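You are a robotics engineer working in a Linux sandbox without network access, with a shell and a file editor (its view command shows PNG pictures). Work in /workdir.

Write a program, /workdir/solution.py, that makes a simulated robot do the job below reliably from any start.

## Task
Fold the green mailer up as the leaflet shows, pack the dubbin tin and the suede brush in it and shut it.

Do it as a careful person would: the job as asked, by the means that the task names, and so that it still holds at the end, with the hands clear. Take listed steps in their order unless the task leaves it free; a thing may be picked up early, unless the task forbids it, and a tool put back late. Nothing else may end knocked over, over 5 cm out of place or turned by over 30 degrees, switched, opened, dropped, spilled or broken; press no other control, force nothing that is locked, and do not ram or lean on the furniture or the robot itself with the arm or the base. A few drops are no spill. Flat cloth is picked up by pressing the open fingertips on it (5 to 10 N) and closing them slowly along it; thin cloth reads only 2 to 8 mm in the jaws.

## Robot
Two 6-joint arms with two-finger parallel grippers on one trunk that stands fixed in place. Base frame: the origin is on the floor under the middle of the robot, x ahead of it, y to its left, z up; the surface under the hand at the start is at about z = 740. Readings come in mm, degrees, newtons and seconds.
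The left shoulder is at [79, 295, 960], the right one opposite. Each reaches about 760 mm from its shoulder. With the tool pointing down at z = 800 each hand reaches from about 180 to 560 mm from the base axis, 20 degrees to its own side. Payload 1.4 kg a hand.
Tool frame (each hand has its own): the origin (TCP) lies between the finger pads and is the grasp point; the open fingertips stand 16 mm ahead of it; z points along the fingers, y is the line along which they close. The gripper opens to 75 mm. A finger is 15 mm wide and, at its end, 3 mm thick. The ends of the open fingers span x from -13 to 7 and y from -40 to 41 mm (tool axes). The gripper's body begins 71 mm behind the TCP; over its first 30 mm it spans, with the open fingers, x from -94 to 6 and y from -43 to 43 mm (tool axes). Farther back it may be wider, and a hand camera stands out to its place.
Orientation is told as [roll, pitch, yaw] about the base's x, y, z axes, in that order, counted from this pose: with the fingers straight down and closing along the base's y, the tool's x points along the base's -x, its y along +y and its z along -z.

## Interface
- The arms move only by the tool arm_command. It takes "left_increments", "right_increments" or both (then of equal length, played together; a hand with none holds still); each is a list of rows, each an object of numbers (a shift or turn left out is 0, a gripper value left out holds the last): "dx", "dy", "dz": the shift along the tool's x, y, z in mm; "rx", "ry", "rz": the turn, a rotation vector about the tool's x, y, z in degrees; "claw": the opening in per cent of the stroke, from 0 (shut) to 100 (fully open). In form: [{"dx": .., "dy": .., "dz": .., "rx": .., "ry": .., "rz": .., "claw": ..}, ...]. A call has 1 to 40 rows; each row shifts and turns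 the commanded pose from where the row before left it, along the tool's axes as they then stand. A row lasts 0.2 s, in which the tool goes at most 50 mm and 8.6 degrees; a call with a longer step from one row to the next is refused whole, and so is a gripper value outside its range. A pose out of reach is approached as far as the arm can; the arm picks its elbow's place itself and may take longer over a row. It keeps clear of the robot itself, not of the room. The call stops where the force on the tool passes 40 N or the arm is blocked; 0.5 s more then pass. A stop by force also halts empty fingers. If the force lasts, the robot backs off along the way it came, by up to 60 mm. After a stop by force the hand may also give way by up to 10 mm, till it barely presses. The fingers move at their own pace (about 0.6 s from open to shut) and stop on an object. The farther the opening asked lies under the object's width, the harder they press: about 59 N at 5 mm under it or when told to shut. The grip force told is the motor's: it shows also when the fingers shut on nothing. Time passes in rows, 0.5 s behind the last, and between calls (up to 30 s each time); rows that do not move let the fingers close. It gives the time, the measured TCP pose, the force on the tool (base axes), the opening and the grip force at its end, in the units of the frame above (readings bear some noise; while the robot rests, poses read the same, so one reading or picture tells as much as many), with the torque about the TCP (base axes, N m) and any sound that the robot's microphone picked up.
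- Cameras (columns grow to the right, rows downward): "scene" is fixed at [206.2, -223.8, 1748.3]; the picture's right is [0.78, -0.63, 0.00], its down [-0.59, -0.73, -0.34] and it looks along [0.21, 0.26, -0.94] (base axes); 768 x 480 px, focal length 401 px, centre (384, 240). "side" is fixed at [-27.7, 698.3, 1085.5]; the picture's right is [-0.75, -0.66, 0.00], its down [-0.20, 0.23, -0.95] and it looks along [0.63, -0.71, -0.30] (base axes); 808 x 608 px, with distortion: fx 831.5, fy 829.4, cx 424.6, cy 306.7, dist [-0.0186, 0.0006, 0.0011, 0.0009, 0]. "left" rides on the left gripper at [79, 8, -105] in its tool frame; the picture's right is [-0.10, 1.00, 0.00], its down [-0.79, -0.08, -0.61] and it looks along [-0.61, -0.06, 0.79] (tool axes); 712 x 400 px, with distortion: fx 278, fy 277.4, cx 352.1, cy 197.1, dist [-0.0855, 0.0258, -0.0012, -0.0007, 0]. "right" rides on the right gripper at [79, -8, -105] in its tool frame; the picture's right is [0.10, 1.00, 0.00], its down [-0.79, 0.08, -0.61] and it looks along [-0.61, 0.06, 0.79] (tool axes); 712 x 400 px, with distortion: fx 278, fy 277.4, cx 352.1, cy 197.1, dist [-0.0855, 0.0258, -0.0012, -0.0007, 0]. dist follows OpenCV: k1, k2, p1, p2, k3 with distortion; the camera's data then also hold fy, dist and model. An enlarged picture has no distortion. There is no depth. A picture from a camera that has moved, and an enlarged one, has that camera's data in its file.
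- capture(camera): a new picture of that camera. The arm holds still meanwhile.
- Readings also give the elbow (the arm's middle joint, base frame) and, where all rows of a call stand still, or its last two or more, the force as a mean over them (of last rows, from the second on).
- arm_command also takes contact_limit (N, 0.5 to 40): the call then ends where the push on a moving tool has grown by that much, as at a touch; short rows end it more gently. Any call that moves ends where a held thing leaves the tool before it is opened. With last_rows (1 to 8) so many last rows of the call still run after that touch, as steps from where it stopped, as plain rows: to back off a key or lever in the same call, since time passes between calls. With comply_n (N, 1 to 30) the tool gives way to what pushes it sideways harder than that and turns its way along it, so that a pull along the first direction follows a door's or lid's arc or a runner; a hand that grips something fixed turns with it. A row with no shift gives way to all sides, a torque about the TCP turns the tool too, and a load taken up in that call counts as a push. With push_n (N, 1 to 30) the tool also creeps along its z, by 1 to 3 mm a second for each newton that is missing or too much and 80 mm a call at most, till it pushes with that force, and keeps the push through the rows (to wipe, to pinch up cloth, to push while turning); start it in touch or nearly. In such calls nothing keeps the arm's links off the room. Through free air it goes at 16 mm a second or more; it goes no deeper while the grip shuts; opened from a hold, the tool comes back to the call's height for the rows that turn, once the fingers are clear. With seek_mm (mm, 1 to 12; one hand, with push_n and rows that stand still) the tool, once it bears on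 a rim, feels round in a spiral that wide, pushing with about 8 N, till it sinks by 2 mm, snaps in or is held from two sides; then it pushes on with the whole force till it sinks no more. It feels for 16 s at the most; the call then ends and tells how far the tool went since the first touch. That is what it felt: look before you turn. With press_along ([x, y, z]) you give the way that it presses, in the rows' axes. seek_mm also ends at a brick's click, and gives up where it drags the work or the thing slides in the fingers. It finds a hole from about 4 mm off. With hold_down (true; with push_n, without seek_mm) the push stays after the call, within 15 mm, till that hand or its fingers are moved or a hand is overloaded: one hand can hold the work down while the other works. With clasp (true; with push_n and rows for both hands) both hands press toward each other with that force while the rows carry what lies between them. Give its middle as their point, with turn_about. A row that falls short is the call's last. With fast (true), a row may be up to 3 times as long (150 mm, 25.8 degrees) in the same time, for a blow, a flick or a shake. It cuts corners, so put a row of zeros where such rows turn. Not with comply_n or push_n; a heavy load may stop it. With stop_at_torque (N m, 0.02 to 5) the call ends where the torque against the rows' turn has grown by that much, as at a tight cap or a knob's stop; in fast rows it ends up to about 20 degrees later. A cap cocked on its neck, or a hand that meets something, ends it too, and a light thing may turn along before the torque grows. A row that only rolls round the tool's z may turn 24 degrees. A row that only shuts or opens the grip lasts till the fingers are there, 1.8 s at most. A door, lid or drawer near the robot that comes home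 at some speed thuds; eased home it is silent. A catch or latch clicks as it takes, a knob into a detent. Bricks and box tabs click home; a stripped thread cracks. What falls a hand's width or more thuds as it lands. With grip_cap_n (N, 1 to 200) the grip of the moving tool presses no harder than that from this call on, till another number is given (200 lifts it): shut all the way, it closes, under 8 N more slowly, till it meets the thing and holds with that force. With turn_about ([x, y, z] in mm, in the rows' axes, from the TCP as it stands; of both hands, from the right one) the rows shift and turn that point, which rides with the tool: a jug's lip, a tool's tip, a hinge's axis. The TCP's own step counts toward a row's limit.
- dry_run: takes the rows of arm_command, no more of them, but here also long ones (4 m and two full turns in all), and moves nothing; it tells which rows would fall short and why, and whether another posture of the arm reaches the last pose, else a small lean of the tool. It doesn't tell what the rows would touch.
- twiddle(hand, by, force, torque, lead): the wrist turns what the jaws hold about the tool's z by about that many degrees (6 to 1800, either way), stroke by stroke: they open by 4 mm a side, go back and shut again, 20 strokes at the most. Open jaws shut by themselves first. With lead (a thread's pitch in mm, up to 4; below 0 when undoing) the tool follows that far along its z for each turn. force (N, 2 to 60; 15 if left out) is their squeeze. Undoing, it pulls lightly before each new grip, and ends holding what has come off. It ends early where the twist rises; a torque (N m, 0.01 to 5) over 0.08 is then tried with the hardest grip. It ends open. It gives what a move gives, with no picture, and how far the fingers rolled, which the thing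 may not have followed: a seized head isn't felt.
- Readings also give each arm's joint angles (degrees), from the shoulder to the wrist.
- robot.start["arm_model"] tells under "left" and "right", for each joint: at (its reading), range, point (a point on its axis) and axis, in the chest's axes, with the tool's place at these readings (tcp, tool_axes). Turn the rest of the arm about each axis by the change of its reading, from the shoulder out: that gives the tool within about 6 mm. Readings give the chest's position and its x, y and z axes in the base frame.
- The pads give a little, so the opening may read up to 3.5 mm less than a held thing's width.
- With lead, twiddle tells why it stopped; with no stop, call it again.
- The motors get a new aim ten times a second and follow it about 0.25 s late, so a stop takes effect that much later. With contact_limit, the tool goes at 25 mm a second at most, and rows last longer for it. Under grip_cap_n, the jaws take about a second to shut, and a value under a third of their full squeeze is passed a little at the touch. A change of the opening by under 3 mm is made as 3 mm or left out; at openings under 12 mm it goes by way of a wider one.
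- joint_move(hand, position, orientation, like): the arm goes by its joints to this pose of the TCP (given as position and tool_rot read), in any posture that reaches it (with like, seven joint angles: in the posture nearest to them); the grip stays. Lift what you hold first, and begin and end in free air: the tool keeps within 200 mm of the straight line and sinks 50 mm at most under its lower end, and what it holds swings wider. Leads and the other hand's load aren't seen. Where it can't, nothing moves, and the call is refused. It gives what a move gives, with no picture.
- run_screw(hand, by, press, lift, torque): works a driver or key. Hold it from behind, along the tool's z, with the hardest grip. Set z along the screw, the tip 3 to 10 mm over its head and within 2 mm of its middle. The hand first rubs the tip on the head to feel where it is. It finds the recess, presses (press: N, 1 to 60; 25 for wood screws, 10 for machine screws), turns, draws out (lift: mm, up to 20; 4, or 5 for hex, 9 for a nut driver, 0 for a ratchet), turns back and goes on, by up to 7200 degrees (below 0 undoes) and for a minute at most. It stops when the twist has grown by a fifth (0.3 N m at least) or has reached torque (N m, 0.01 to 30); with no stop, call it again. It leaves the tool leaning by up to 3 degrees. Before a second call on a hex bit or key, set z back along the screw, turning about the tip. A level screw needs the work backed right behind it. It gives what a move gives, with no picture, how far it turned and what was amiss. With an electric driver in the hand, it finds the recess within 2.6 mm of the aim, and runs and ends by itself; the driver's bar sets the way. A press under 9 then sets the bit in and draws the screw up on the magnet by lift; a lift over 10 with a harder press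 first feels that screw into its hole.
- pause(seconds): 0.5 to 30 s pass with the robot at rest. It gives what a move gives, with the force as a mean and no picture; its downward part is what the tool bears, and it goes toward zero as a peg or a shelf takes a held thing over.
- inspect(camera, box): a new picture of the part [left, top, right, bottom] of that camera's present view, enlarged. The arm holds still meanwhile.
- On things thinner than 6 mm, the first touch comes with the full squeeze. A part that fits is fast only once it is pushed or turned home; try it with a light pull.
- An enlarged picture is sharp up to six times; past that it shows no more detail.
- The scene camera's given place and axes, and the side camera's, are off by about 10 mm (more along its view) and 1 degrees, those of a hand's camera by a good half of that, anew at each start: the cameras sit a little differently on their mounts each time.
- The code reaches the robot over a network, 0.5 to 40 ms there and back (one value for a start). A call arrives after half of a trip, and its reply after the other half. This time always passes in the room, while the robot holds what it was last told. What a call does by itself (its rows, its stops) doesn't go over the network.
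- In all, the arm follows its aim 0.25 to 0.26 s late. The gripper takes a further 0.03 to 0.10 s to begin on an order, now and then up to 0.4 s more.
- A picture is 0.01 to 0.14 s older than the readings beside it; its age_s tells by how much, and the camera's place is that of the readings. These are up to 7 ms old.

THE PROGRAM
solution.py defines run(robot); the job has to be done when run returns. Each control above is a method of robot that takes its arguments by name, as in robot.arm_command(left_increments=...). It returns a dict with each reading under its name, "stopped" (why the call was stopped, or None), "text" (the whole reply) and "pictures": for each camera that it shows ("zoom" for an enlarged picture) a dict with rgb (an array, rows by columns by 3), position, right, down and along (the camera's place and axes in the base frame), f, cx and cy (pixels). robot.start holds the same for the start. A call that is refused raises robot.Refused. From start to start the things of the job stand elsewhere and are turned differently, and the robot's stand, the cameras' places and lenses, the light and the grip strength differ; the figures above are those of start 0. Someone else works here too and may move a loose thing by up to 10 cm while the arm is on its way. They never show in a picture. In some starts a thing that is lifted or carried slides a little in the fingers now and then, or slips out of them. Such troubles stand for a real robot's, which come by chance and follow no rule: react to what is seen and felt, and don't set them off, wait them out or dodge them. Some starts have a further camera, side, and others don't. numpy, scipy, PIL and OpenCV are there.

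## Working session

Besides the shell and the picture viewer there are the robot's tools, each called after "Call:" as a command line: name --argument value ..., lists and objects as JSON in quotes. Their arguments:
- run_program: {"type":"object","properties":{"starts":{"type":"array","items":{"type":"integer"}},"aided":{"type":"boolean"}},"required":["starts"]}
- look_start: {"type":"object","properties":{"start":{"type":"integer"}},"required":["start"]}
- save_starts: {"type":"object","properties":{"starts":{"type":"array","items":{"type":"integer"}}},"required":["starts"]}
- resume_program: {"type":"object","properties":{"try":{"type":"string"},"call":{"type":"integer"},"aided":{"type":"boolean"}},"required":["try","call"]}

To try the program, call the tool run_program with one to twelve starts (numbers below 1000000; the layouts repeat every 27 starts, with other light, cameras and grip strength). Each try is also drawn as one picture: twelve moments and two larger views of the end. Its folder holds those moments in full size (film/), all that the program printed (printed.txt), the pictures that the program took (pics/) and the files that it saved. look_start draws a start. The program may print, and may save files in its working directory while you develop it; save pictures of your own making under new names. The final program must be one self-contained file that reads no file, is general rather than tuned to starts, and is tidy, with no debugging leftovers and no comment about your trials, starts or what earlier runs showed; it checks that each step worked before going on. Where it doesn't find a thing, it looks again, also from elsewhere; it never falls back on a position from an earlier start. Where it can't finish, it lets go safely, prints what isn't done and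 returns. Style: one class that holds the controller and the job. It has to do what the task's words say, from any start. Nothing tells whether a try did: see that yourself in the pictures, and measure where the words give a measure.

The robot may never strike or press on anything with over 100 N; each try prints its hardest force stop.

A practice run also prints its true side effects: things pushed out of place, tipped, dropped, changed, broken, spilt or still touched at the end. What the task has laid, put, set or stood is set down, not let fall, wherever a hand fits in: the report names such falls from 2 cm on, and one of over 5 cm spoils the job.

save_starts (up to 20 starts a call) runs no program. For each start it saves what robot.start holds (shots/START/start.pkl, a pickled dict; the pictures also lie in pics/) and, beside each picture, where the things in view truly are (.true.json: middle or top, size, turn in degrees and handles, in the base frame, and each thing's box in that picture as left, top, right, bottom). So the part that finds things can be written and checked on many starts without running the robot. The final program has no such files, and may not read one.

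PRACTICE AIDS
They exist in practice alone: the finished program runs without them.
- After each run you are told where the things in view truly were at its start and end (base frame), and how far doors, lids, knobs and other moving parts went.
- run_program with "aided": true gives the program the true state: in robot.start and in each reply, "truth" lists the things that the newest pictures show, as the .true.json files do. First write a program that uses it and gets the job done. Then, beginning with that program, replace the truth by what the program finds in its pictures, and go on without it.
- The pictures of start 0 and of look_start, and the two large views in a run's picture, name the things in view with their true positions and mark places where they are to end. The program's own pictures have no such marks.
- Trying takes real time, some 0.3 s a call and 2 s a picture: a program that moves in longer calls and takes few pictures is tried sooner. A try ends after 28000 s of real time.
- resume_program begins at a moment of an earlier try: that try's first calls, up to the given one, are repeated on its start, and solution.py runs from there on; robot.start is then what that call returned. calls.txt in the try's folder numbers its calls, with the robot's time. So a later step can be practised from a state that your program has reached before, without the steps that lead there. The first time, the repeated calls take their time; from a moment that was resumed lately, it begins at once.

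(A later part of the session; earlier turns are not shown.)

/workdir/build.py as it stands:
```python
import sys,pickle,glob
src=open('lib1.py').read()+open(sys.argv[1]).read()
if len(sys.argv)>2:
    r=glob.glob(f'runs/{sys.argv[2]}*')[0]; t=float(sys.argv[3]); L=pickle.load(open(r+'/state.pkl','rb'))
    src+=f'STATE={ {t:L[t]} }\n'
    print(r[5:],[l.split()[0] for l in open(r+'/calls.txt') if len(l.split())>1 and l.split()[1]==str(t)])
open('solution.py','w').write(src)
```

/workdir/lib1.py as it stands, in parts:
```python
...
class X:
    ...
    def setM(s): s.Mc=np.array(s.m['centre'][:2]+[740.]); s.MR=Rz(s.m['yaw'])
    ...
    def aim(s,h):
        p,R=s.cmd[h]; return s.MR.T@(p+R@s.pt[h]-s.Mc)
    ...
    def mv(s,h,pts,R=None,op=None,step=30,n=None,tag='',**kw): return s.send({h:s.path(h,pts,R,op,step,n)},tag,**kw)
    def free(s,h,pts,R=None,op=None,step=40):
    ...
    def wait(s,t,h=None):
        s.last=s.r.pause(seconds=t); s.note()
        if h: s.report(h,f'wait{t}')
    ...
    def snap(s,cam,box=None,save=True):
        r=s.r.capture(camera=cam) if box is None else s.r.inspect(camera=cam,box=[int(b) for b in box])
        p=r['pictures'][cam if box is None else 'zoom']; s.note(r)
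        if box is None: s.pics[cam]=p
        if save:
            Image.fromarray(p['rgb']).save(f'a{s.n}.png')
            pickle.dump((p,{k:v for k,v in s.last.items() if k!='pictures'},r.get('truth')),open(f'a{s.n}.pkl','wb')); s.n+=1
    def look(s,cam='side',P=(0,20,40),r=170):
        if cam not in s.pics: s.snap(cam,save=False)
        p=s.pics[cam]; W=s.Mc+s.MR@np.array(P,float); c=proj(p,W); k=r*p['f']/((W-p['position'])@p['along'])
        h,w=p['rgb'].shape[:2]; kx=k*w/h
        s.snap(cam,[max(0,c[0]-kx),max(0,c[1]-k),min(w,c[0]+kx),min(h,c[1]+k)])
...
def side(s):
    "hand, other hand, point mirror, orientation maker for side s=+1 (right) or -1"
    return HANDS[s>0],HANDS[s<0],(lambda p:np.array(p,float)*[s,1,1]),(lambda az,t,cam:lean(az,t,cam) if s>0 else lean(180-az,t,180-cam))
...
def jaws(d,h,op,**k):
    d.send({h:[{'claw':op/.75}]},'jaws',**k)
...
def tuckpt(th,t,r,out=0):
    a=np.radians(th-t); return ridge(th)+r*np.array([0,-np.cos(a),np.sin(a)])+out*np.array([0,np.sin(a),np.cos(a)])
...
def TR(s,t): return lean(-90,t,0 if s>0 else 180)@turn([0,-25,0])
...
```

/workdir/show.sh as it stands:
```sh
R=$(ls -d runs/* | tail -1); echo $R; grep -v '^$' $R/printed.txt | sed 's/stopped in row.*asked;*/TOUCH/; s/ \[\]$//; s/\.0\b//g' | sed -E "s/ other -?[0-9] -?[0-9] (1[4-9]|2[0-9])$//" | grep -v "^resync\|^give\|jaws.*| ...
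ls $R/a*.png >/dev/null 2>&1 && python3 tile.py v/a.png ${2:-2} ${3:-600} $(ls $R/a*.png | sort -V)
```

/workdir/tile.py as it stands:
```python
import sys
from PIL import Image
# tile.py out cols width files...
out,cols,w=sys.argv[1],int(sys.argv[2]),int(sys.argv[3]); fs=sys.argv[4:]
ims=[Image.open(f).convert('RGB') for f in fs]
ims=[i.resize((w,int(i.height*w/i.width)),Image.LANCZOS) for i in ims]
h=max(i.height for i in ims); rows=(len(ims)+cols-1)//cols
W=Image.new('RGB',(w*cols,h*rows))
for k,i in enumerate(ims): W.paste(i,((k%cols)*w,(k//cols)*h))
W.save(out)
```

```bash
cd /workdir && cat model.py; cat m2.py; ls runs | tail -5
```

```text
"""offline kinematics, geometry and viewer"""
import numpy as np, pickle, cv2
from scipy.spatial import ConvexHull
from lib0 import *
def mir(p): return [(-x,y) for x,y in p][::-1]
def flip(p): return [(x,-y) for x,y in p][::-1]
EAR=[(84.8,56.5),(129.6,56.5),(133.4,60.5),(133.4,83.4),(108.7,97.7),(84.8,99)]
WING=[(76.8,105.3),(84,106.6),(89,109.5),(97,116.2),(106,128.5),(116.6,148.3),(116.6,185.1),(76.8,199.5)]
def rect(x0,x1,y0,y1): return [(x0,y0),(x1,y0),(x1,y1),(x0,y1)]
TK=[(72.3,206.1),(72.3,228),(70.7,235),(66.2,242),(59,247),(51,248.5)]
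P={'base':(None,None,None,rect(-88.2,88.2,-53.5,53.5)),
 'F':('base',(0,-53.5),(-1,0),rect(-84.8,84.8,-101,-53.5)),
 'B':('base',(0,53.5),(1,0),rect(-84.8,84.8,53.5,102.6)),
 'lid':('B',(0,102.6),(1,0),rect(-76.8,76.8,102.6,206.1)),
 'tuck':('lid',(0,206.1),(1,0),TK+mir(TK))}
for s,l,m in((1,'r',lambda p:p),(-1,'l',mir)):
    L=l.upper(); ax=(0,-s)
    P[l+'fe']=('F',(s*84.8,0),ax,m(flip(EAR))); P[l+'be']=('B',(s*84.8,0),ax,m(EAR))
    P[L+'O']=('base',(s*88.2,0),ax,m(rect(88.2,137.3,-54,54)))
    P[L+'T']=(L+'O',(s*137.3,0),ax,m(rect(137.3,144,-50.2,50.2)))
    P[L+'I']=(L+'T',(s*144,0),ax,m([(144,-49.7),(189.8,-47),(189.8,47),(144,49.7)]))
    P[l+'w']=('lid',(s*76.8,0),ax,m(WING))
def fk_panels(A):
    T={'base':(np.eye(3),np.zeros(3))}
    for k,(par,pv,ax,poly) in P.items():
        if par is None: continue
        R=Rot.from_rotvec(np.array([*ax,0.])*A.get(k,0),degrees=True).as_matrix(); c=np.array([*pv,1.5])
        Rp,tp=T[par]; T[k]=(Rp@R,Rp@(c-R@c)+tp)
    return T
def onpanel(A,k,x,y,z=1.5):
    R,t=fk_panels(A)[k]; return R@np.array([x,y,z],float)+t
def mailer_parts(A,Mc,MR):
    out={}
    for k,(R,t) in fk_panels(A).items():
        v=np.array([(x,y,z) for x,y in P[k][3] for z in(0,3)],float)
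        out[k]=(v@R.T+t)@MR.T+Mc
    return out
def box(x0,x1,y0,y1,z0,z1): return np.array([(x,y,z) for x in(x0,x1) for y in(y0,y1) for z in(z0,z1)],float)
def cyl(a,b,r,n=10):
    a=np.array(a,float);b=np.array(b,float);F=frame(b-a,[.31,.52,.8]);t=np.arange(n)*2*np.pi/n
    c=r*(np.cos(t)[:,None]*F[:,0]+np.sin(t)[:,None]*F[:,1]); return np.vstack([a+c,b+c])
# finger cross-sections: z, xmin, xmax, thickness
FS=[(16,-7,5,2.6),(-8,-29,6,7),(-34,-54,6,17),(-50,-92,6,23),(-60,-94,6,23)]
def gripper_parts(op,hand):
    o={}
    for s in(1,-1):
        for i in range(len(FS)-1):
            o[f'f{"+" if s>0 else "-"}{i}']=np.array([(x,s*(op/2+y),z) for z,x0,x1,t in FS[i:i+2] for x in(x0,x1) for y in(0,t)],float)
    o['body']=box(-94,6,-41,41,-86,-60)
    o['motor']=cyl((-44,0,-86),(-44,0,-200),30); o['plug']=box(-94,-72,-20,20,-112,-86)
    cy=8 if hand=='left' else -8
    Rc=np.array([[-.1,1,0],[-.79,-.08,-.61],[-.61,-.06,.79]])
    o['cam']=box(-13,13,-13,13,-26,0)@Rc+[79,cy,-105]
    o['stalk']=cyl((-20,0,-122),(82,cy,-116),6,4)
    return o
AM=pickle.load(open('/workdir/shots/0/start.pkl','rb'))['arm_model']
def fk(hand,q):
    m=AM[hand]; R=np.eye(3); t=np.array([0,0,960.]); Ts=[]
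    for i in range(7):
        if i!=2:
            r=Rot.from_rotvec(unit(m['axis'][i])*(q[i]-m['at'][i]),degrees=True).as_matrix(); c=np.array(m['point'][i])
            t=R@(c-r@c)+t; R=R@r
        Ts.append((R,t))
    return R@m['tcp']+t,R@np.array(m['tool_axes']).T,Ts
J=[0,1,3,4,5,6]
def ik(hand,p,Rt,q0=None):
    m=AM[hand]; q=np.array(m['at'] if q0 is None else q0,float); lo,hi=np.array(m['range']).T; lo[3]=20
    for it in range(150):
        pp,R,Ts=fk(hand,q)
        e=np.r_[p-pp,150*Rot.from_matrix(Rt@R.T).as_rotvec()]
        if np.linalg.norm(e)<.3: break
        Jm=np.zeros((6,6))
        for k,i in enumerate(J):
            a=Ts[i][0]@m['axis'][i]; c=Ts[i][0]@m['point'][i]+Ts[i][1]
            Jm[:,k]=np.r_[np.cross(a,pp-c),150*a]
        dq=np.degrees(np.linalg.solve(Jm.T@Jm+25*np.eye(6),Jm.T@e)); dq*=min(1,15/max(abs(dq).max(),1e-9))
        q[J]+=dq; q=np.clip(q,lo,hi)
    return q,np.linalg.norm(e)
def arm_parts(hand,p,R,op,q0=None):
    q,e=ik(hand,p,R,q0); m=AM[hand]; _,_,Ts=fk(hand,q)
    c=[Ts[i][0]@m['point'][i]+Ts[i][1] for i in range(7)]; a=[Ts[i][0]@m['axis'][i] for i in range(7)]
    o={k:v@R.T+p for k,v in gripper_parts(op,hand).items()}
    up=unit(np.cross(c[4]-c[3],a[3]))
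    o['upper']=cyl(c[1],c[3],38); o['fore']=cyl(c[3]+up*50*np.sign(up[2]),c[4],36); o['wp']=cyl(c[4]-a[4]*38,c[4]+a[4]*38,36)
    w=c[5]-a[5]*((c[5]-c[4])@a[5]); dr=unit(c[5]-w)
    o['wy']=cyl(w+dr*25,w+dr*85,32); o['wl']=cyl(c[4]+dr*20,w+dr*45,30)
    return o,q,e
def dist(A,B,it=40):
    "distance of two convex point sets (Gilbert); 0 if they overlap"
    v=A.mean(0)-B.mean(0)
    for _ in range(it):
        w=A[np.argmin(A@v)]-B[np.argmax(B@v)]; dv=v-w; n=dv@dv
        if n<1e-9 or v@dv<.05*np.linalg.norm(v): break
        v=v-dv*min(1,v@dv/n)
        if v@v<.01: return 0.
    u=unit(v); return max(0,(A@u).min()-(B@u).max(),np.linalg.norm(v)-1.5)
def nearest(a,b,lim=60,skip=()):
    out=[]
    for k,A in a.items():
        ra=np.linalg.norm(A-A.mean(0),axis=1).max()
        for l,B in b.items():
            if l in skip or k in skip: continue
            if np.linalg.norm(A.mean(0)-B.mean(0))-ra-np.linalg.norm(B-B.mean(0),axis=1).max()>lim: continue
            out.append((round(float(dist(A,B))),k,l))
    return sorted(o for o in out if o[0]<lim)
def render(parts,eye,at,f=900,size=(500,400),up=(0,0,1)):
    eye=np.array(eye,float); z=unit(np.array(at)-eye); x=unit(np.cross(z,up)); y=np.cross(z,x)
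    W,H=size; im=np.full((H,W,3),235,np.uint8); zb=np.zeros((H,W)); U,V=np.meshgrid(np.arange(W),np.arange(H))
    for v,col in parts:
        c=(v-eye)@np.stack([x,y,z],1)
        if c[:,2].min()<20: continue
        uv=c[:,:2]/c[:,2:]*f+[W/2,H/2]; h=ConvexHull(c)
        for s,eq in zip(h.simplices,h.equations):
            if eq[3]<=0: continue
            m=np.zeros((H,W),np.uint8); cv2.fillConvexPoly(m,np.round(uv[s]*8).astype(np.int32),1,shift=3); m=m>0
            iz=-(eq[0]*(U[m]-W/2)/f+eq[1]*(V[m]-H/2)/f+eq[2])/eq[3]; iz=np.clip(iz,1/c[s,2].max(),1/c[s,2].min())
            ok=iz>zb[m]; yy,xx=V[m][ok],U[m][ok]; zb[yy,xx]=iz[ok]
            im[yy,xx]=np.array(col)*(.55+.45*abs(eq[:3]@unit([.4,.7,.6])))
    return im
class Scene:
    def __init__(s,xc=420,yc=0,yaw=-90): s.Mc=np.array([xc,yc,740.]); s.MR=Rz(yaw); s.ims=[]
    def check(s,tag,A,show=False,**H):
        mp=mailer_parts(A,s.Mc,s.MR); arms={}; txt=tag
        for h,(p,R,op,*pt) in H.items():
            Rw=s.MR@R; arms[h],q,e=arm_parts(h,s.Mc+s.MR@np.array(p,float)-Rw@(pt[0] if pt else TIP),Rw,op)
            low=min((v[:,2].min()-740,k) for k,v in arms[h].items() if k[:2] not in('f+','f-'))
            seen=set(); nn=[]
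            for d_,a,b in nearest(arms[h],mp,15):
                if (a[:2],b) not in seen: seen.add((a[:2],b)); nn.append(f'{a}/{b}:{d_}')
            txt+=f"\n  {h[0]} q={np.round(q[J]).astype(int)} {'UNREACH %.0f'%e if e>1 else ''} low={low[0]:.0f}{low[1]} "+' '.join(nn)
            bm=nearest(arms[h],{'beam':box(-60,130,-480,480,850,900)},30,('upper',))
            if bm: txt+=f' BEAM{bm[0]}'
        if len(arms)==2: txt+=f"\n  LR {nearest(arms['left'],arms['right'])[:2]}"
        print(txt)
        if show:
            parts=[(v,(60,170,90)) for v in mp.values()]+[(v,(220,130,130) if h=='left' else (130,150,230)) for h in arms for v in arms[h].values()]
            c=s.Mc+[0,0,70]
            im=np.hstack([render(parts,c+e,c,1500,(420,330),up) for e,up in(([-1300,0,350],(0,0,1)),([0,-1300,250],(0,0,1)),([0,0,1500],(1,0,0)))])
            cv2.putText(im,tag,(5,18),0,.6,(0,0,0),2); s.ims.append(im); cv2.imwrite('/workdir/v/m.png',np.vstack(s.ims)[...,::-1])
def lean(az,tilt,cam=-90):
    a=np.radians(az)
    return Rot.from_rotvec(np.array([-np.sin(a),np.cos(a),0])*tilt,degrees=True).as_matrix()@Rz(cam-180)@R0
def fpt(R,op,t): return np.array([0,np.sign(R[:,1]@np.array(t,float))*op/2,16.])
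def turn(v): return Rot.from_rotvec(v,degrees=True).as_matrix()
def wl(s,out,back=22): return turn([0,s*out,0])@lean(-90,back,-90)
from model import *
S=Scene(432,-8,-91); A=dict(F=89,B=89,lid=-2,tuck=0,lfe=90,rfe=90,lbe=90,rbe=90,LO=90,LT=80,LI=99,RO=90,RT=80,RI=99)
def TR(s,t): return lean(-90,t,0 if s>0 else 180)@turn([0,-25,0])
def g(t,x=0): a=np.radians(t); return np.array([x,58,154])+12*np.array([0,-np.sin(a),np.cos(a)])
for t in (10,50,84):
  for cam in (180,0):
    S.check(f'tuck {t} {cam}',dict(A,tuck=t),t==84,right=(g(t,15),TR(1,t),3),left=((-88,58,108),lean(180,60,cam),3))
for w,p in((0,(-104,85,115)),(90,(-80,26,115)),(150,(-48,42,115))):
  S.check('wing',dict(A,lw=w,tuck=50),w==150,right=(g(50,15),TR(1,50),3),left=(p,lean(212,58,302),0))
052_start1
053_start1
054_start1
055_start1
056_start1
```

```bash
cd /workdir && ls runs/055_start1 runs/056_start1 | head -60; tail -12 runs/055_start1/calls.txt | cut -c1-150
```

```text
runs/055_start1:
a0.pkl
a0.png
a1.pkl
a1.png
a2.pkl
a2.png
a3.pkl
a3.png
a4.pkl
a4.png
a5.pkl
a5.png
a6.pkl
a6.png
a7.pkl
a7.png
a8.pkl
a8.png
a9.pkl
a9.png
calls.txt
film
film.png
pics
printed.txt
solution.py
state.pkl

runs/056_start1:
a0.pkl
a0.png
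a1.pkl
a1.png
a2.pkl
a2.png
a3.pkl
a3.png
a4.pkl
a4.png
a5.pkl
a5.png
calls.txt
film
film.png
pics
printed.txt
solution.py
state.pkl
398 636.4 s capture
399 643.1 s pause
400 645.0 s arm_command
401 646.1 s arm_command
402 647.4 s arm_command
403 647.4 s capture
404 653.2 s pause
405 654.1 s arm_command
406 655.0 s arm_command
407 655.9 s arm_command
408 656.0 s capture
409 656.0 s inspect
```

View /workdir/start0/pics/000_scene.png

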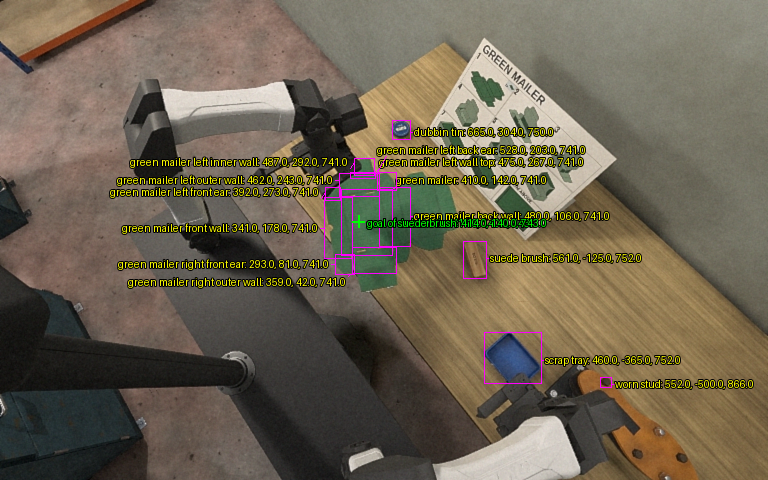

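```bash
cd /workdir && cat >> lib1.py <<'EOF'
def clampwing(d,s,th):
    h,o,P,L=side(s); d.pt[h]=TIP; jaws(d,h,50); y=53.5-57*np.cos(np.radians(th))
    d.free(h,[P([200,-20,130]),P([170,y,130]),P([135,y,122])],L(0,60,0)); d.mv(h,P([88,y,108]),step=10,tag='wing'); d.mv(h,d.aim(h),op=0,n=6,grip_cap_n=40,tag='clamp')
def unclamp(d,s):
    h,o,P,L=side(s); jaws(d,h,30); d.mv(h,d.aim(h)+P([60,0,20]),tag='unclamp')
def tuck2(d,s,th):
    h,o,P,L=side(s); d.pt[h]=TIP; jaws(d,h,60); X=P([15,0,0]); g=X+tuckpt(th,th-85,12)
    d.free(h,[P([150,-20,200]),g+P([20,-6,45])],TR(s,10)); d.snap(h)
    d.mv(h,g,step=10,tag='over'); d.mv(h,g,op=0,n=6,grip_cap_n=40,tag='grip')
    for t in (30,50,70,92):
        d.mv(h,X+tuckpt(th+t/30,t,12),TR(s,90-th-t/30+t),step=10,tag=f'bend{t}')
    d.look('side',(0,30,100),130); d.wait(6,h); d.mv(h,X+tuckpt(th,54,12),TR(s,90-th+54),tag='back')
def wing(d,s):
    h,o,P,L=side(s); d.pt[h]=TIP; jaws(d,h,0)
    d.free(h,[P([170,95,115]),P([104,88,116])],L(-32,58,-122))
    for p in ((104,45,115),(100,28,115),(86,20,115),(62,26,115),(46,42,115)): d.mv(h,P(p),step=10,tag='w')
    d.look('side',(0,30,100),130); d.wait(6,h); d.mv(h,[P([70,15,115]),P([120,5,118]),P([190,-20,130])],step=20,tag='rel')
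EOF
cat > e5.py <<'EOF'
def go(d):
    d.snap('scene',save=False); d.setM()
    clampwing(d,-1,95); tuck2(d,1,95); unclamp(d,-1); wing(d,-1)
    jaws(d,'right',40); d.mv('right',d.aim('right')+[20,-40,35],tag='off'); d.free('right',[190,-20,160]); d.look('side',(0,30,100),130)
EOF
python3 build.py e5.py 055 550.4
```

```text
055_start1 ['350']
```

Call:
resume_program --try "055_start1" --call 350 --aided true

```text
start 1: the program ran to its end; ended at 614 s after 38 calls; force stops 0; side effects: none; picture: runs/057_start1/film.png
truly, at the start (base frame, mm): green mailer middle [440.0, 87.0, 741.0], turned -177.0 degrees; dubbin tin middle [496.0, 318.0, 750.0], turned -97.0 degrees; green mailer inside top [440.0, 83.0, 743.0], turned -177.0 degrees; suede brush middle [582.0, -161.0, 752.0], turned -90.0 degrees; boot stud middle [458.0, -550.0, 870.0], turned -90.0 degrees; scrap tray middle [410.0, -415.0, 752.0], turned -90.0 degrees; worn stud middle [502.0, -550.0, 866.0], turned -90.0 degrees; green mailer tuck flap middle [453.0, -140.0, 741.0], turned to -0.0 degrees (shut 90.0, open 0.0); green mailer right lid wing middle [355.0, -74.0, 741.0], turned to 0.0 degrees (shut 90.0, open 0.0); green mailer right front ear middle [328.0, 157.0, 741.0], turned to -0.0 degrees (shut 90.0, open 0.0); green mailer lid middle [449.0, -67.0, 741.0], turned to -0.0 degrees (shut 90.0, open 0.0)
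truly, at the end (base frame, mm): green mailer middle [451.0, -13.0, 741.0], turned -87.0 degrees; dubbin tin middle [445.0, 19.0, 753.0], turned -93.0 degrees; green mailer inside top [455.0, -13.0, 743.0], turned -87.0 degrees; suede brush middle [451.0, -51.0, 755.0], turned -175.0 degrees; green mailer left lid wing middle [492.0, 82.0, 843.0], turned to 19.5 degrees (shut 90.0, open 0.0); green mailer left wall top middle [448.0, 72.0, 791.0], turned to 80.5 degrees (shut 90.0, open 0.0); green mailer right lid wing middle [506.0, -105.0, 844.0], turned to -1.4 degrees (shut 90.0, open 0.0); green mailer left outer wall middle [447.0, 75.0, 766.0], turned to 89.5 degrees (shut 90.0, open 0.0); green mailer left front ear middle [417.0, 70.0, 765.0], turned to 89.5 degrees (shut 90.0, open 0.0); green mailer right wall top middle [455.0, -98.0, 791.0], turned to 80.1 degrees (shut 90.0, open 0.0); green mailer left inner wall middle [448.0, 68.0, 768.0], turned to 98.6 degrees (shut 90.0, open 0.0); green mailer right front ear middle [425.0, -100.0, 765.0], turned to 89.5 degrees (shut 90.0, open 0.0); green mailer right outer wall middle [455.0, -102.0, 766.0], turned to 89.5 degrees (shut 90.0, open 0.0); green mailer right inner wall middle [455.0, -95.0, 768.0], turned to 98.9 degrees (shut 90.0, open 0.0); green mailer tuck flap middle [483.0, -12.0, 908.0], turned to 45.3 degrees (shut 90.0, open 0.0); green mailer lid middle [502.0, -11.0, 842.0], turned to 3.2 degrees (shut 90.0, open 0.0)
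truly, parts that move: green mailer tuck flap turns from 90 (shut) to 0 (open) degrees: -0 at the start, -7.2 to 79.5 on the way, 45.3 at the end; green mailer right lid wing turns from 90 (shut) to 0 (open) degrees: 0 at the start, -1.5 to 0 on the way, -1.4 at the end; green mailer right front ear turns from 90 (shut) to 0 (open) degrees: -0 at the start, -0 to 89.5 on the way, 89.5 at the end; green mailer lid turns from 90 (shut) to 0 (open) degrees: -0 at the start, -4 to 11 on the way, 3.2 at the end; green mailer left lid wing turns from 90 (shut) to 0 (open) degrees: -0.8 at the start, -5.4 to 72.8 on the way, 19.5 at the end; green mailer left wall top turns from 90 (shut) to 0 (open) degrees: 80.5 at the start, 80.5 to 80.5 on the way, 80.5 at the end; green mailer right wall top turns from 90 (shut) to 0 (open) degrees: 80.1 at the start, 80.1 to 80.1 on the way, 80.1 at the end; green mailer left front ear turns from 90 (shut) to 0 (open) degrees: 89.5 at the start, 89.5 to 89.5 on the way, 89.5 at the end
```

```bash
cd /workdir && sh show.sh
```

```text
runs/057_start1
[551.5] jaws l at -189 -31 139.8 e(0 -0 -0) F(0 0 -1) op50 | lid=-4 tuck=-7 lfe=90 rfe=90 LO=90 LT=80 LI=99 RO=90 RT=80 RI=99 lw=-1 rw=-2 M=(432,-8,741,-91,0) 
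[557.1] wing l at -87 56 110.1 e(-1 2 -2) F(-0 3 -1) op50 | B=89 
[560.2] clamp l at -86 58 111 e(-2 0 -3) F(-0 2 0) op2 | lid=4 lw=1 rw=-1 M=(437,-6,742,-93,0) 
[568.2] over r at 15 57 168.4 e(0 4 -3) F(0 -0 2) op60 | F=89 
[571.5] grip r at 14 58 166.6 e(1 3 -1) F(2 -3 0) op2 | tuck=7 lw=-4 B=90 M=(445,-11,742,-89,0) 
[572.4] bend30 r at 15 55 165.4 e(0 5 -1) F(3 -0 6) op2 | tuck=19 M=(444,-11,742,-89,0) 
[573.5] bend50 r at 14 56 163.4 e(1 2 -1) F(3 -3 6) op2 | lid=8 tuck=38 M=(447,-9,744,-88,3) 
[574.7] bend70 r at 14 56 160.7 e(1 0 -2) F(2 -3 4) op2 | lid=11 tuck=57 M=(449,-8,747,-88,6) 
[576] bend92 r at 15 57 156.7 e(0 -1 -2) F(0 -2 1) op2 | tuck=79 M=(452,-7,747,-87,6) 
[583] wait6 r at 15 56 157.4 e(-0 -0 -3) F(3 -2 3) op2 | lid=5 tuck=80 M=(456,-7,742,-87,0) 
[584.5] back r at 15 60 166.7 e(-0 -6 -5) F(0 -0 -1) op2 | lid=4 tuck=47 lw=-5 M=(455,-11,743,-87,1) 
[585.5] jaws l at -88 62 110.3 e(-0 -4 -2) F(-0 -0 -0) op30 | lw=-1 M=(453,-10,742,-87,0) 
[586.6] unclamp l at -149 61 125.8 e(1 -3 2) F(-0 0 -2) op30 | M=(452,-10,742,-87,0) 
[594.7] w l at -107 52 116.2 e(3 -7 -1) F(0 5 -2) op0 | tuck=46 lw=26 M=(447,-4,741,-84,0) 
[595.6] w l at -106 37 114 e(6 -9 1) F(-3 4 -1) op0 | lid=3 tuck=47 lw=50 M=(445,-3,741,-84,0) 
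[596.5] w l at -89 19 111.9 e(3 1 3) F(-2 1 -1) op0 | lid=2 tuck=48 lw=73 M=(447,-9,741,-86,0) 
[597.6] w l at -62 23 117.6 e(-0 3 -3) F(-1 -3 2) op0 | lid=3 lw=32 M=(449,-11,741,-87,0) 
[598.8] w l at -45 41 122.4 e(-1 1 -7) F(-2 -3 2) op0 | tuck=47 lw=8 M=(451,-13,741,-88,0) 
[605.7] wait6 l at -45 41 121.6 e(-1 1 -7) F(-2 -3 2) op0 | lw=6 F=90 
[608] rel l at -192 -14 129.7 e(2 -6 0) F(1 0 -2) op0 | lw=20 M=(451,-13,742,-87,0) 
[609] jaws r at 17 56 162.8 e(-2 -2 -1) F(-0 1 0) op40 | tuck=45 M=(451,-13,741,-87,0) 
[609.9] off r at 31 15 202.5 e(4 -2 -6) F(-1 1 -0) op40 |  
END lid=3 tuck=45 lfe=90 rfe=90 LO=90 LT=80 LI=99 RO=90 RT=80 RI=99 lw=20 rw=-1 B=90 F=90 M=(451,-13,741,-87,0)
```

View /workdir/v/a.png

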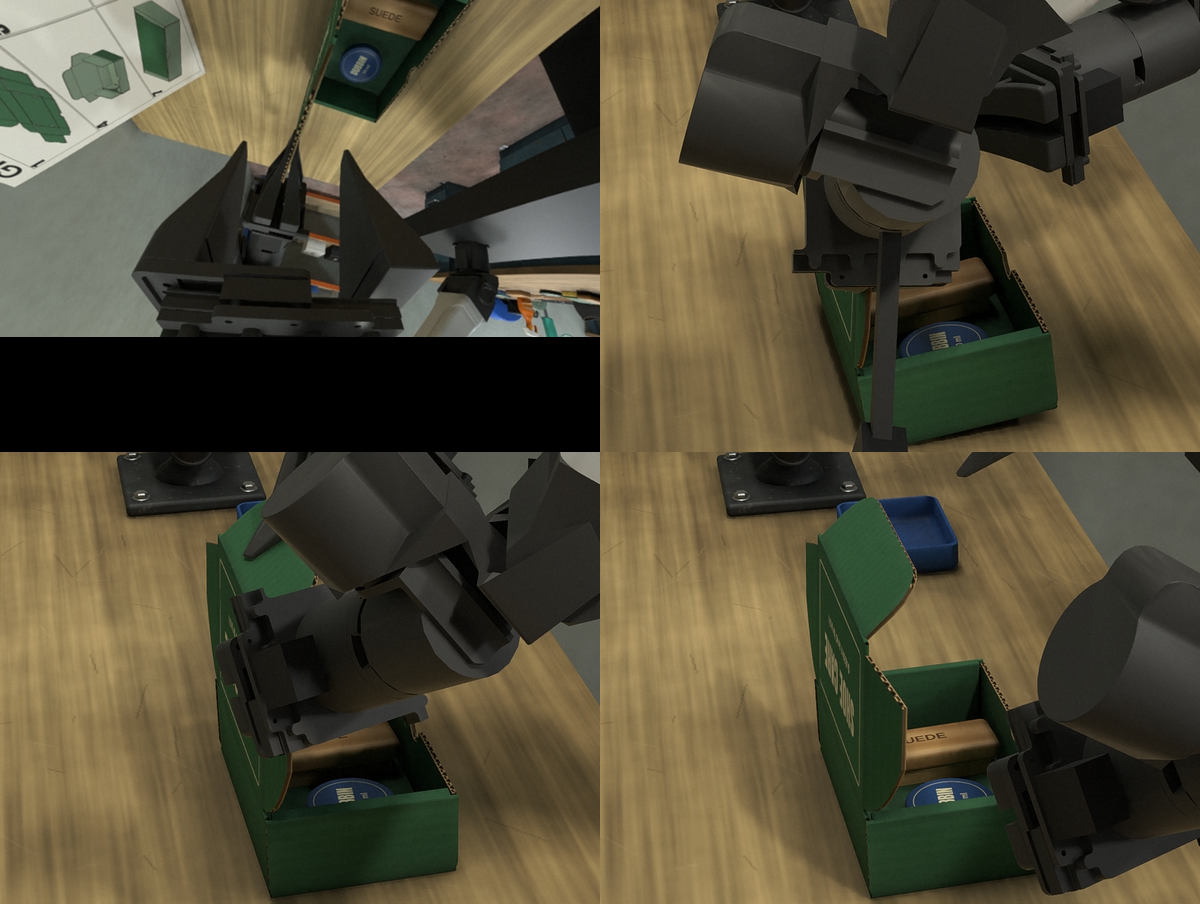

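```bash
cd /workdir && cat >> lib1.py <<'EOF'
def relook(d): d.snap('scene',save=False); d.setM()
def griptuck(d,s,th,t):
    h,o,P,L=side(s); d.pt[h]=TIP; jaws(d,h,44); X=P([15,0,0]); g=X+tuckpt(th,t,12); R=TR(s,90-th+t)
    d.free(h,[P([150,-40,200]),g-R[:,2]*55],R)
    d.mv(h,g,step=10,tag='over'); d.mv(h,g,op=0,n=6,grip_cap_n=40,tag='grip')
def droptuck(d,s):
    h,o,P,L=side(s); jaws(d,h,36); d.mv(h,d.aim(h)-(d.MR.T@d.cmd[h][1])[:,2]*55,tag='off'); d.free(h,[P([150,-40,200]),P([200,-30,150])],L(-32,40,-90))
EOF
cat > e5.py <<'EOF'
def go(d):
    relook(d); wing(d,-1); droptuck(d,1); relook(d); griptuck(d,-1,87,45); relook(d); wing(d,1); droptuck(d,-1); relook(d); d.look('side',(0,30,100),130)
EOF
python3 build.py e5.py 057 586.6
```

```text
057_start1 ['371']
```

Call:
resume_program --try "057_start1" --call 371 --aided true

```text
start 1: the program ran to its end; ended at 652 s after 39 calls; force stops 0; side effects: none; picture: runs/058_start1/film.png
truly, at the start (base frame, mm): green mailer middle [440.0, 87.0, 741.0], turned -177.0 degrees; dubbin tin middle [496.0, 318.0, 750.0], turned -97.0 degrees; green mailer inside top [440.0, 83.0, 743.0], turned -177.0 degrees; suede brush middle [582.0, -161.0, 752.0], turned -90.0 degrees; boot stud middle [458.0, -550.0, 870.0], turned -90.0 degrees; scrap tray middle [410.0, -415.0, 752.0], turned -90.0 degrees; worn stud middle [502.0, -550.0, 866.0], turned -90.0 degrees; green mailer tuck flap middle [453.0, -140.0, 741.0], turned to -0.0 degrees (shut 90.0, open 0.0); green mailer right lid wing middle [355.0, -74.0, 741.0], turned to 0.0 degrees (shut 90.0, open 0.0); green mailer right front ear middle [328.0, 157.0, 741.0], turned to -0.0 degrees (shut 90.0, open 0.0); green mailer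 lid middle [449.0, -67.0, 741.0], turned to -0.0 degrees (shut 90.0, open 0.0)
truly, at the end (base frame, mm): green mailer middle [471.0, -5.0, 741.0], turned -88.0 degrees; dubbin tin middle [467.0, 27.0, 753.0], turned -93.0 degrees; green mailer inside top [475.0, -5.0, 743.0], turned -88.0 degrees; suede brush middle [470.0, -44.0, 755.0], turned -176.0 degrees; green mailer right lid wing middle [506.0, -86.0, 842.0], turned to 74.0 degrees (shut 90.0, open 0.0); green mailer right wall top middle [474.0, -90.0, 791.0], turned to 80.1 degrees (shut 90.0, open 0.0); green mailer left lid wing middle [500.0, 74.0, 842.0], turned to 87.9 degrees (shut 90.0, open 0.0); green mailer right outer wall middle [474.0, -94.0, 766.0], turned to 89.5 degrees (shut 90.0, open 0.0); green mailer right inner wall middle [473.0, -86.0, 768.0], turned to 98.9 degrees (shut 90.0, open 0.0); green mailer left wall top middle [468.0, 80.0, 791.0], turned to 80.5 degrees (shut 90.0, open 0.0); green mailer left front ear middle [438.0, 79.0, 765.0], turned to 89.5 degrees (shut 90.0, open 0.0); green mailer left outer wall middle [468.0, 83.0, 766.0], turned to 89.5 degrees (shut 90.0, open 0.0); green mailer left inner wall middle [468.0, 76.0, 768.0], turned to 98.6 degrees (shut 90.0, open 0.0); green mailer tuck flap middle [502.0, -4.0, 908.0], turned to 42.2 degrees (shut 90.0, open 0.0); green mailer lid middle [520.0, -3.0, 842.0], turned to 4.1 degrees (shut 90.0, open 0.0); green mailer front wall middle [417.0, -7.0, 766.0], turned to 89.5 degrees (shut 90.0, open 0.0)
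truly, parts that move: green mailer tuck flap turns from 90 (shut) to 0 (open) degrees: -0 at the start, -7.2 to 79.5 on the way, 42.2 at the end; green mailer right lid wing turns from 90 (shut) to 0 (open) degrees: 0 at the start, -1.5 to 126.7 on the way, 74 at the end; green mailer right front ear turns from 90 (shut) to 0 (open) degrees: -0 at the start, -0 to 89.5 on the way, 89.5 at the end; green mailer lid turns from 90 (shut) to 0 (open) degrees: -0 at the start, -4 to 11 on the way, 4.1 at the end; green mailer left lid wing turns from 90 (shut) to 0 (open) degrees: -0.8 at the start, -5.4 to 149.9 on the way, 87.9 at the end; green mailer left wall top turns from 90 (shut) to 0 (open) degrees: 80.5 at the start, 80.5 to 80.5 on the way, 80.5 at the end; green mailer right wall top turns from 90 (shut) to 0 (open) degrees: 80.1 at the start, 80.1 to 80.1 on the way, 80.1 at the end; green mailer left front ear turns from 90 (shut) to 0 (open) degrees: 89.5 at the start, 89.5 to 89.5 on the way, 89.5 at the end
```

```bash
cd /workdir && sh show.sh 200 3 400
```

```text
runs/058_start1
restored
[588.1] jaws l at -147 49 128.9 e(0 -0 -1) F(-0 1 0) op0 | B=90 lid=4 tuck=47 lfe=90 LO=90 LT=80 LI=99 RO=90 RT=80 RI=99 lw=-1 rw=-1 M=(452,-10,742,-87,0) 
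[593.9] w l at -108 49 114.9 e(4 -4 0) F(0 5 -3) op0 | tuck=46 lw=18 M=(450,-7,742,-86,0) 
[594.8] w l at -106 37 114.6 e(6 -9 0) F(-1 5 -3) op0 | lid=3 tuck=47 lw=32 M=(447,-6,741,-85,0) 
[595.8] w l at -92 25 112.7 e(6 -5 2) F(-3 3 -2) op0 | lid=2 tuck=48 lw=73 F=89 M=(447,-7,741,-85,0) 
[596.9] w l at -63 25 117.8 e(1 1 -3) F(-3 -4 0) op0 | lw=119 M=(449,-12,742,-87,0) 
[598] w l at -45 37 116.5 e(-1 5 -2) F(-2 -5 0) op0 | lid=6 tuck=46 lw=148 M=(459,-19,743,-89,1) 
[605] wait6 l at -45 37 116.6 e(-1 5 -2) F(-2 -3 1) op0 | tuck=45 lw=150 F=90 
[607.3] rel l at -192 -13 130.1 e(2 -7 -0) F(-1 2 -0) op0 | tuck=44 lw=88 M=(457,-14,742,-87,0) 
[608.2] jaws r at 17 35 162.5 e(-2 -2 -1) F(-1 1 0) op36 | lid=4 M=(457,-14,741,-87,0) 
[609.2] off r at 33 0 199.4 e(3 -7 -5) F(-2 2 -0) op36 |  
[615.4] jaws l at -196 -22 129.4 e(2 -3 1) F(-0 2 -1) op44 | rfe=90 
[622.4] over l at -19 37 163.8 e(4 2 -2) F(-1 -2 0) op44 |  
[625.4] grip l at -16 37 164.7 e(1 2 -3) F(-1 -0 1) op2 | lid=3 tuck=47 M=(458,-11,743,-89,1) 
[632.8] w r at 105 52 113.3 e(-1 -7 2) F(-0 5 -1) op0 | lid=2 rw=19 M=(457,-13,743,-90,1) 
[633.7] w r at 103 40 113.5 e(-3 -12 1) F(1 6 -1) op0 | lid=1 tuck=48 rw=34 M=(453,-16,743,-90,1) 
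[634.6] w r at 91 31 113.2 e(-5 -11 2) F(3 4 -1) op0 | lid=-1 tuck=50 rw=68 M=(450,-13,743,-90,1) 
[635.8] w r at 64 31 115.2 e(-2 -5 -0) F(3 -4 1) op0 | lid=-2 tuck=52 rw=113 M=(454,-4,744,-88,2) 
[636.9] w r at 48 45 114.2 e(-2 -3 1) F(3 -4 1) op0 | lid=8 tuck=43 rw=127 M=(476,5,746,-86,3) 
[643.9] wait6 r at 48 45 113.5 e(-2 -3 2) F(3 -3 -0) op0 |  
[646.2] rel r at 193 -11 129 e(-3 -9 1) F(-0 -0 -2) op0 | tuck=42 rw=74 M=(471,-5,744,-88,2) 
[647.3] jaws l at -17 37 164.8 e(3 1 -3) F(1 0 0) op36 | lid=4 M=(471,-5,741,-88,0) 
[648.2] off l at -33 2 201.1 e(-3 -3 -6) F(0 1 -1) op36 |  
END B=90 lid=4 tuck=42 lfe=90 LO=90 LT=80 LI=99 RO=90 RT=80 RI=99 lw=88 rw=74 F=90 rfe=90 M=(471,-5,741,-88,0)
```

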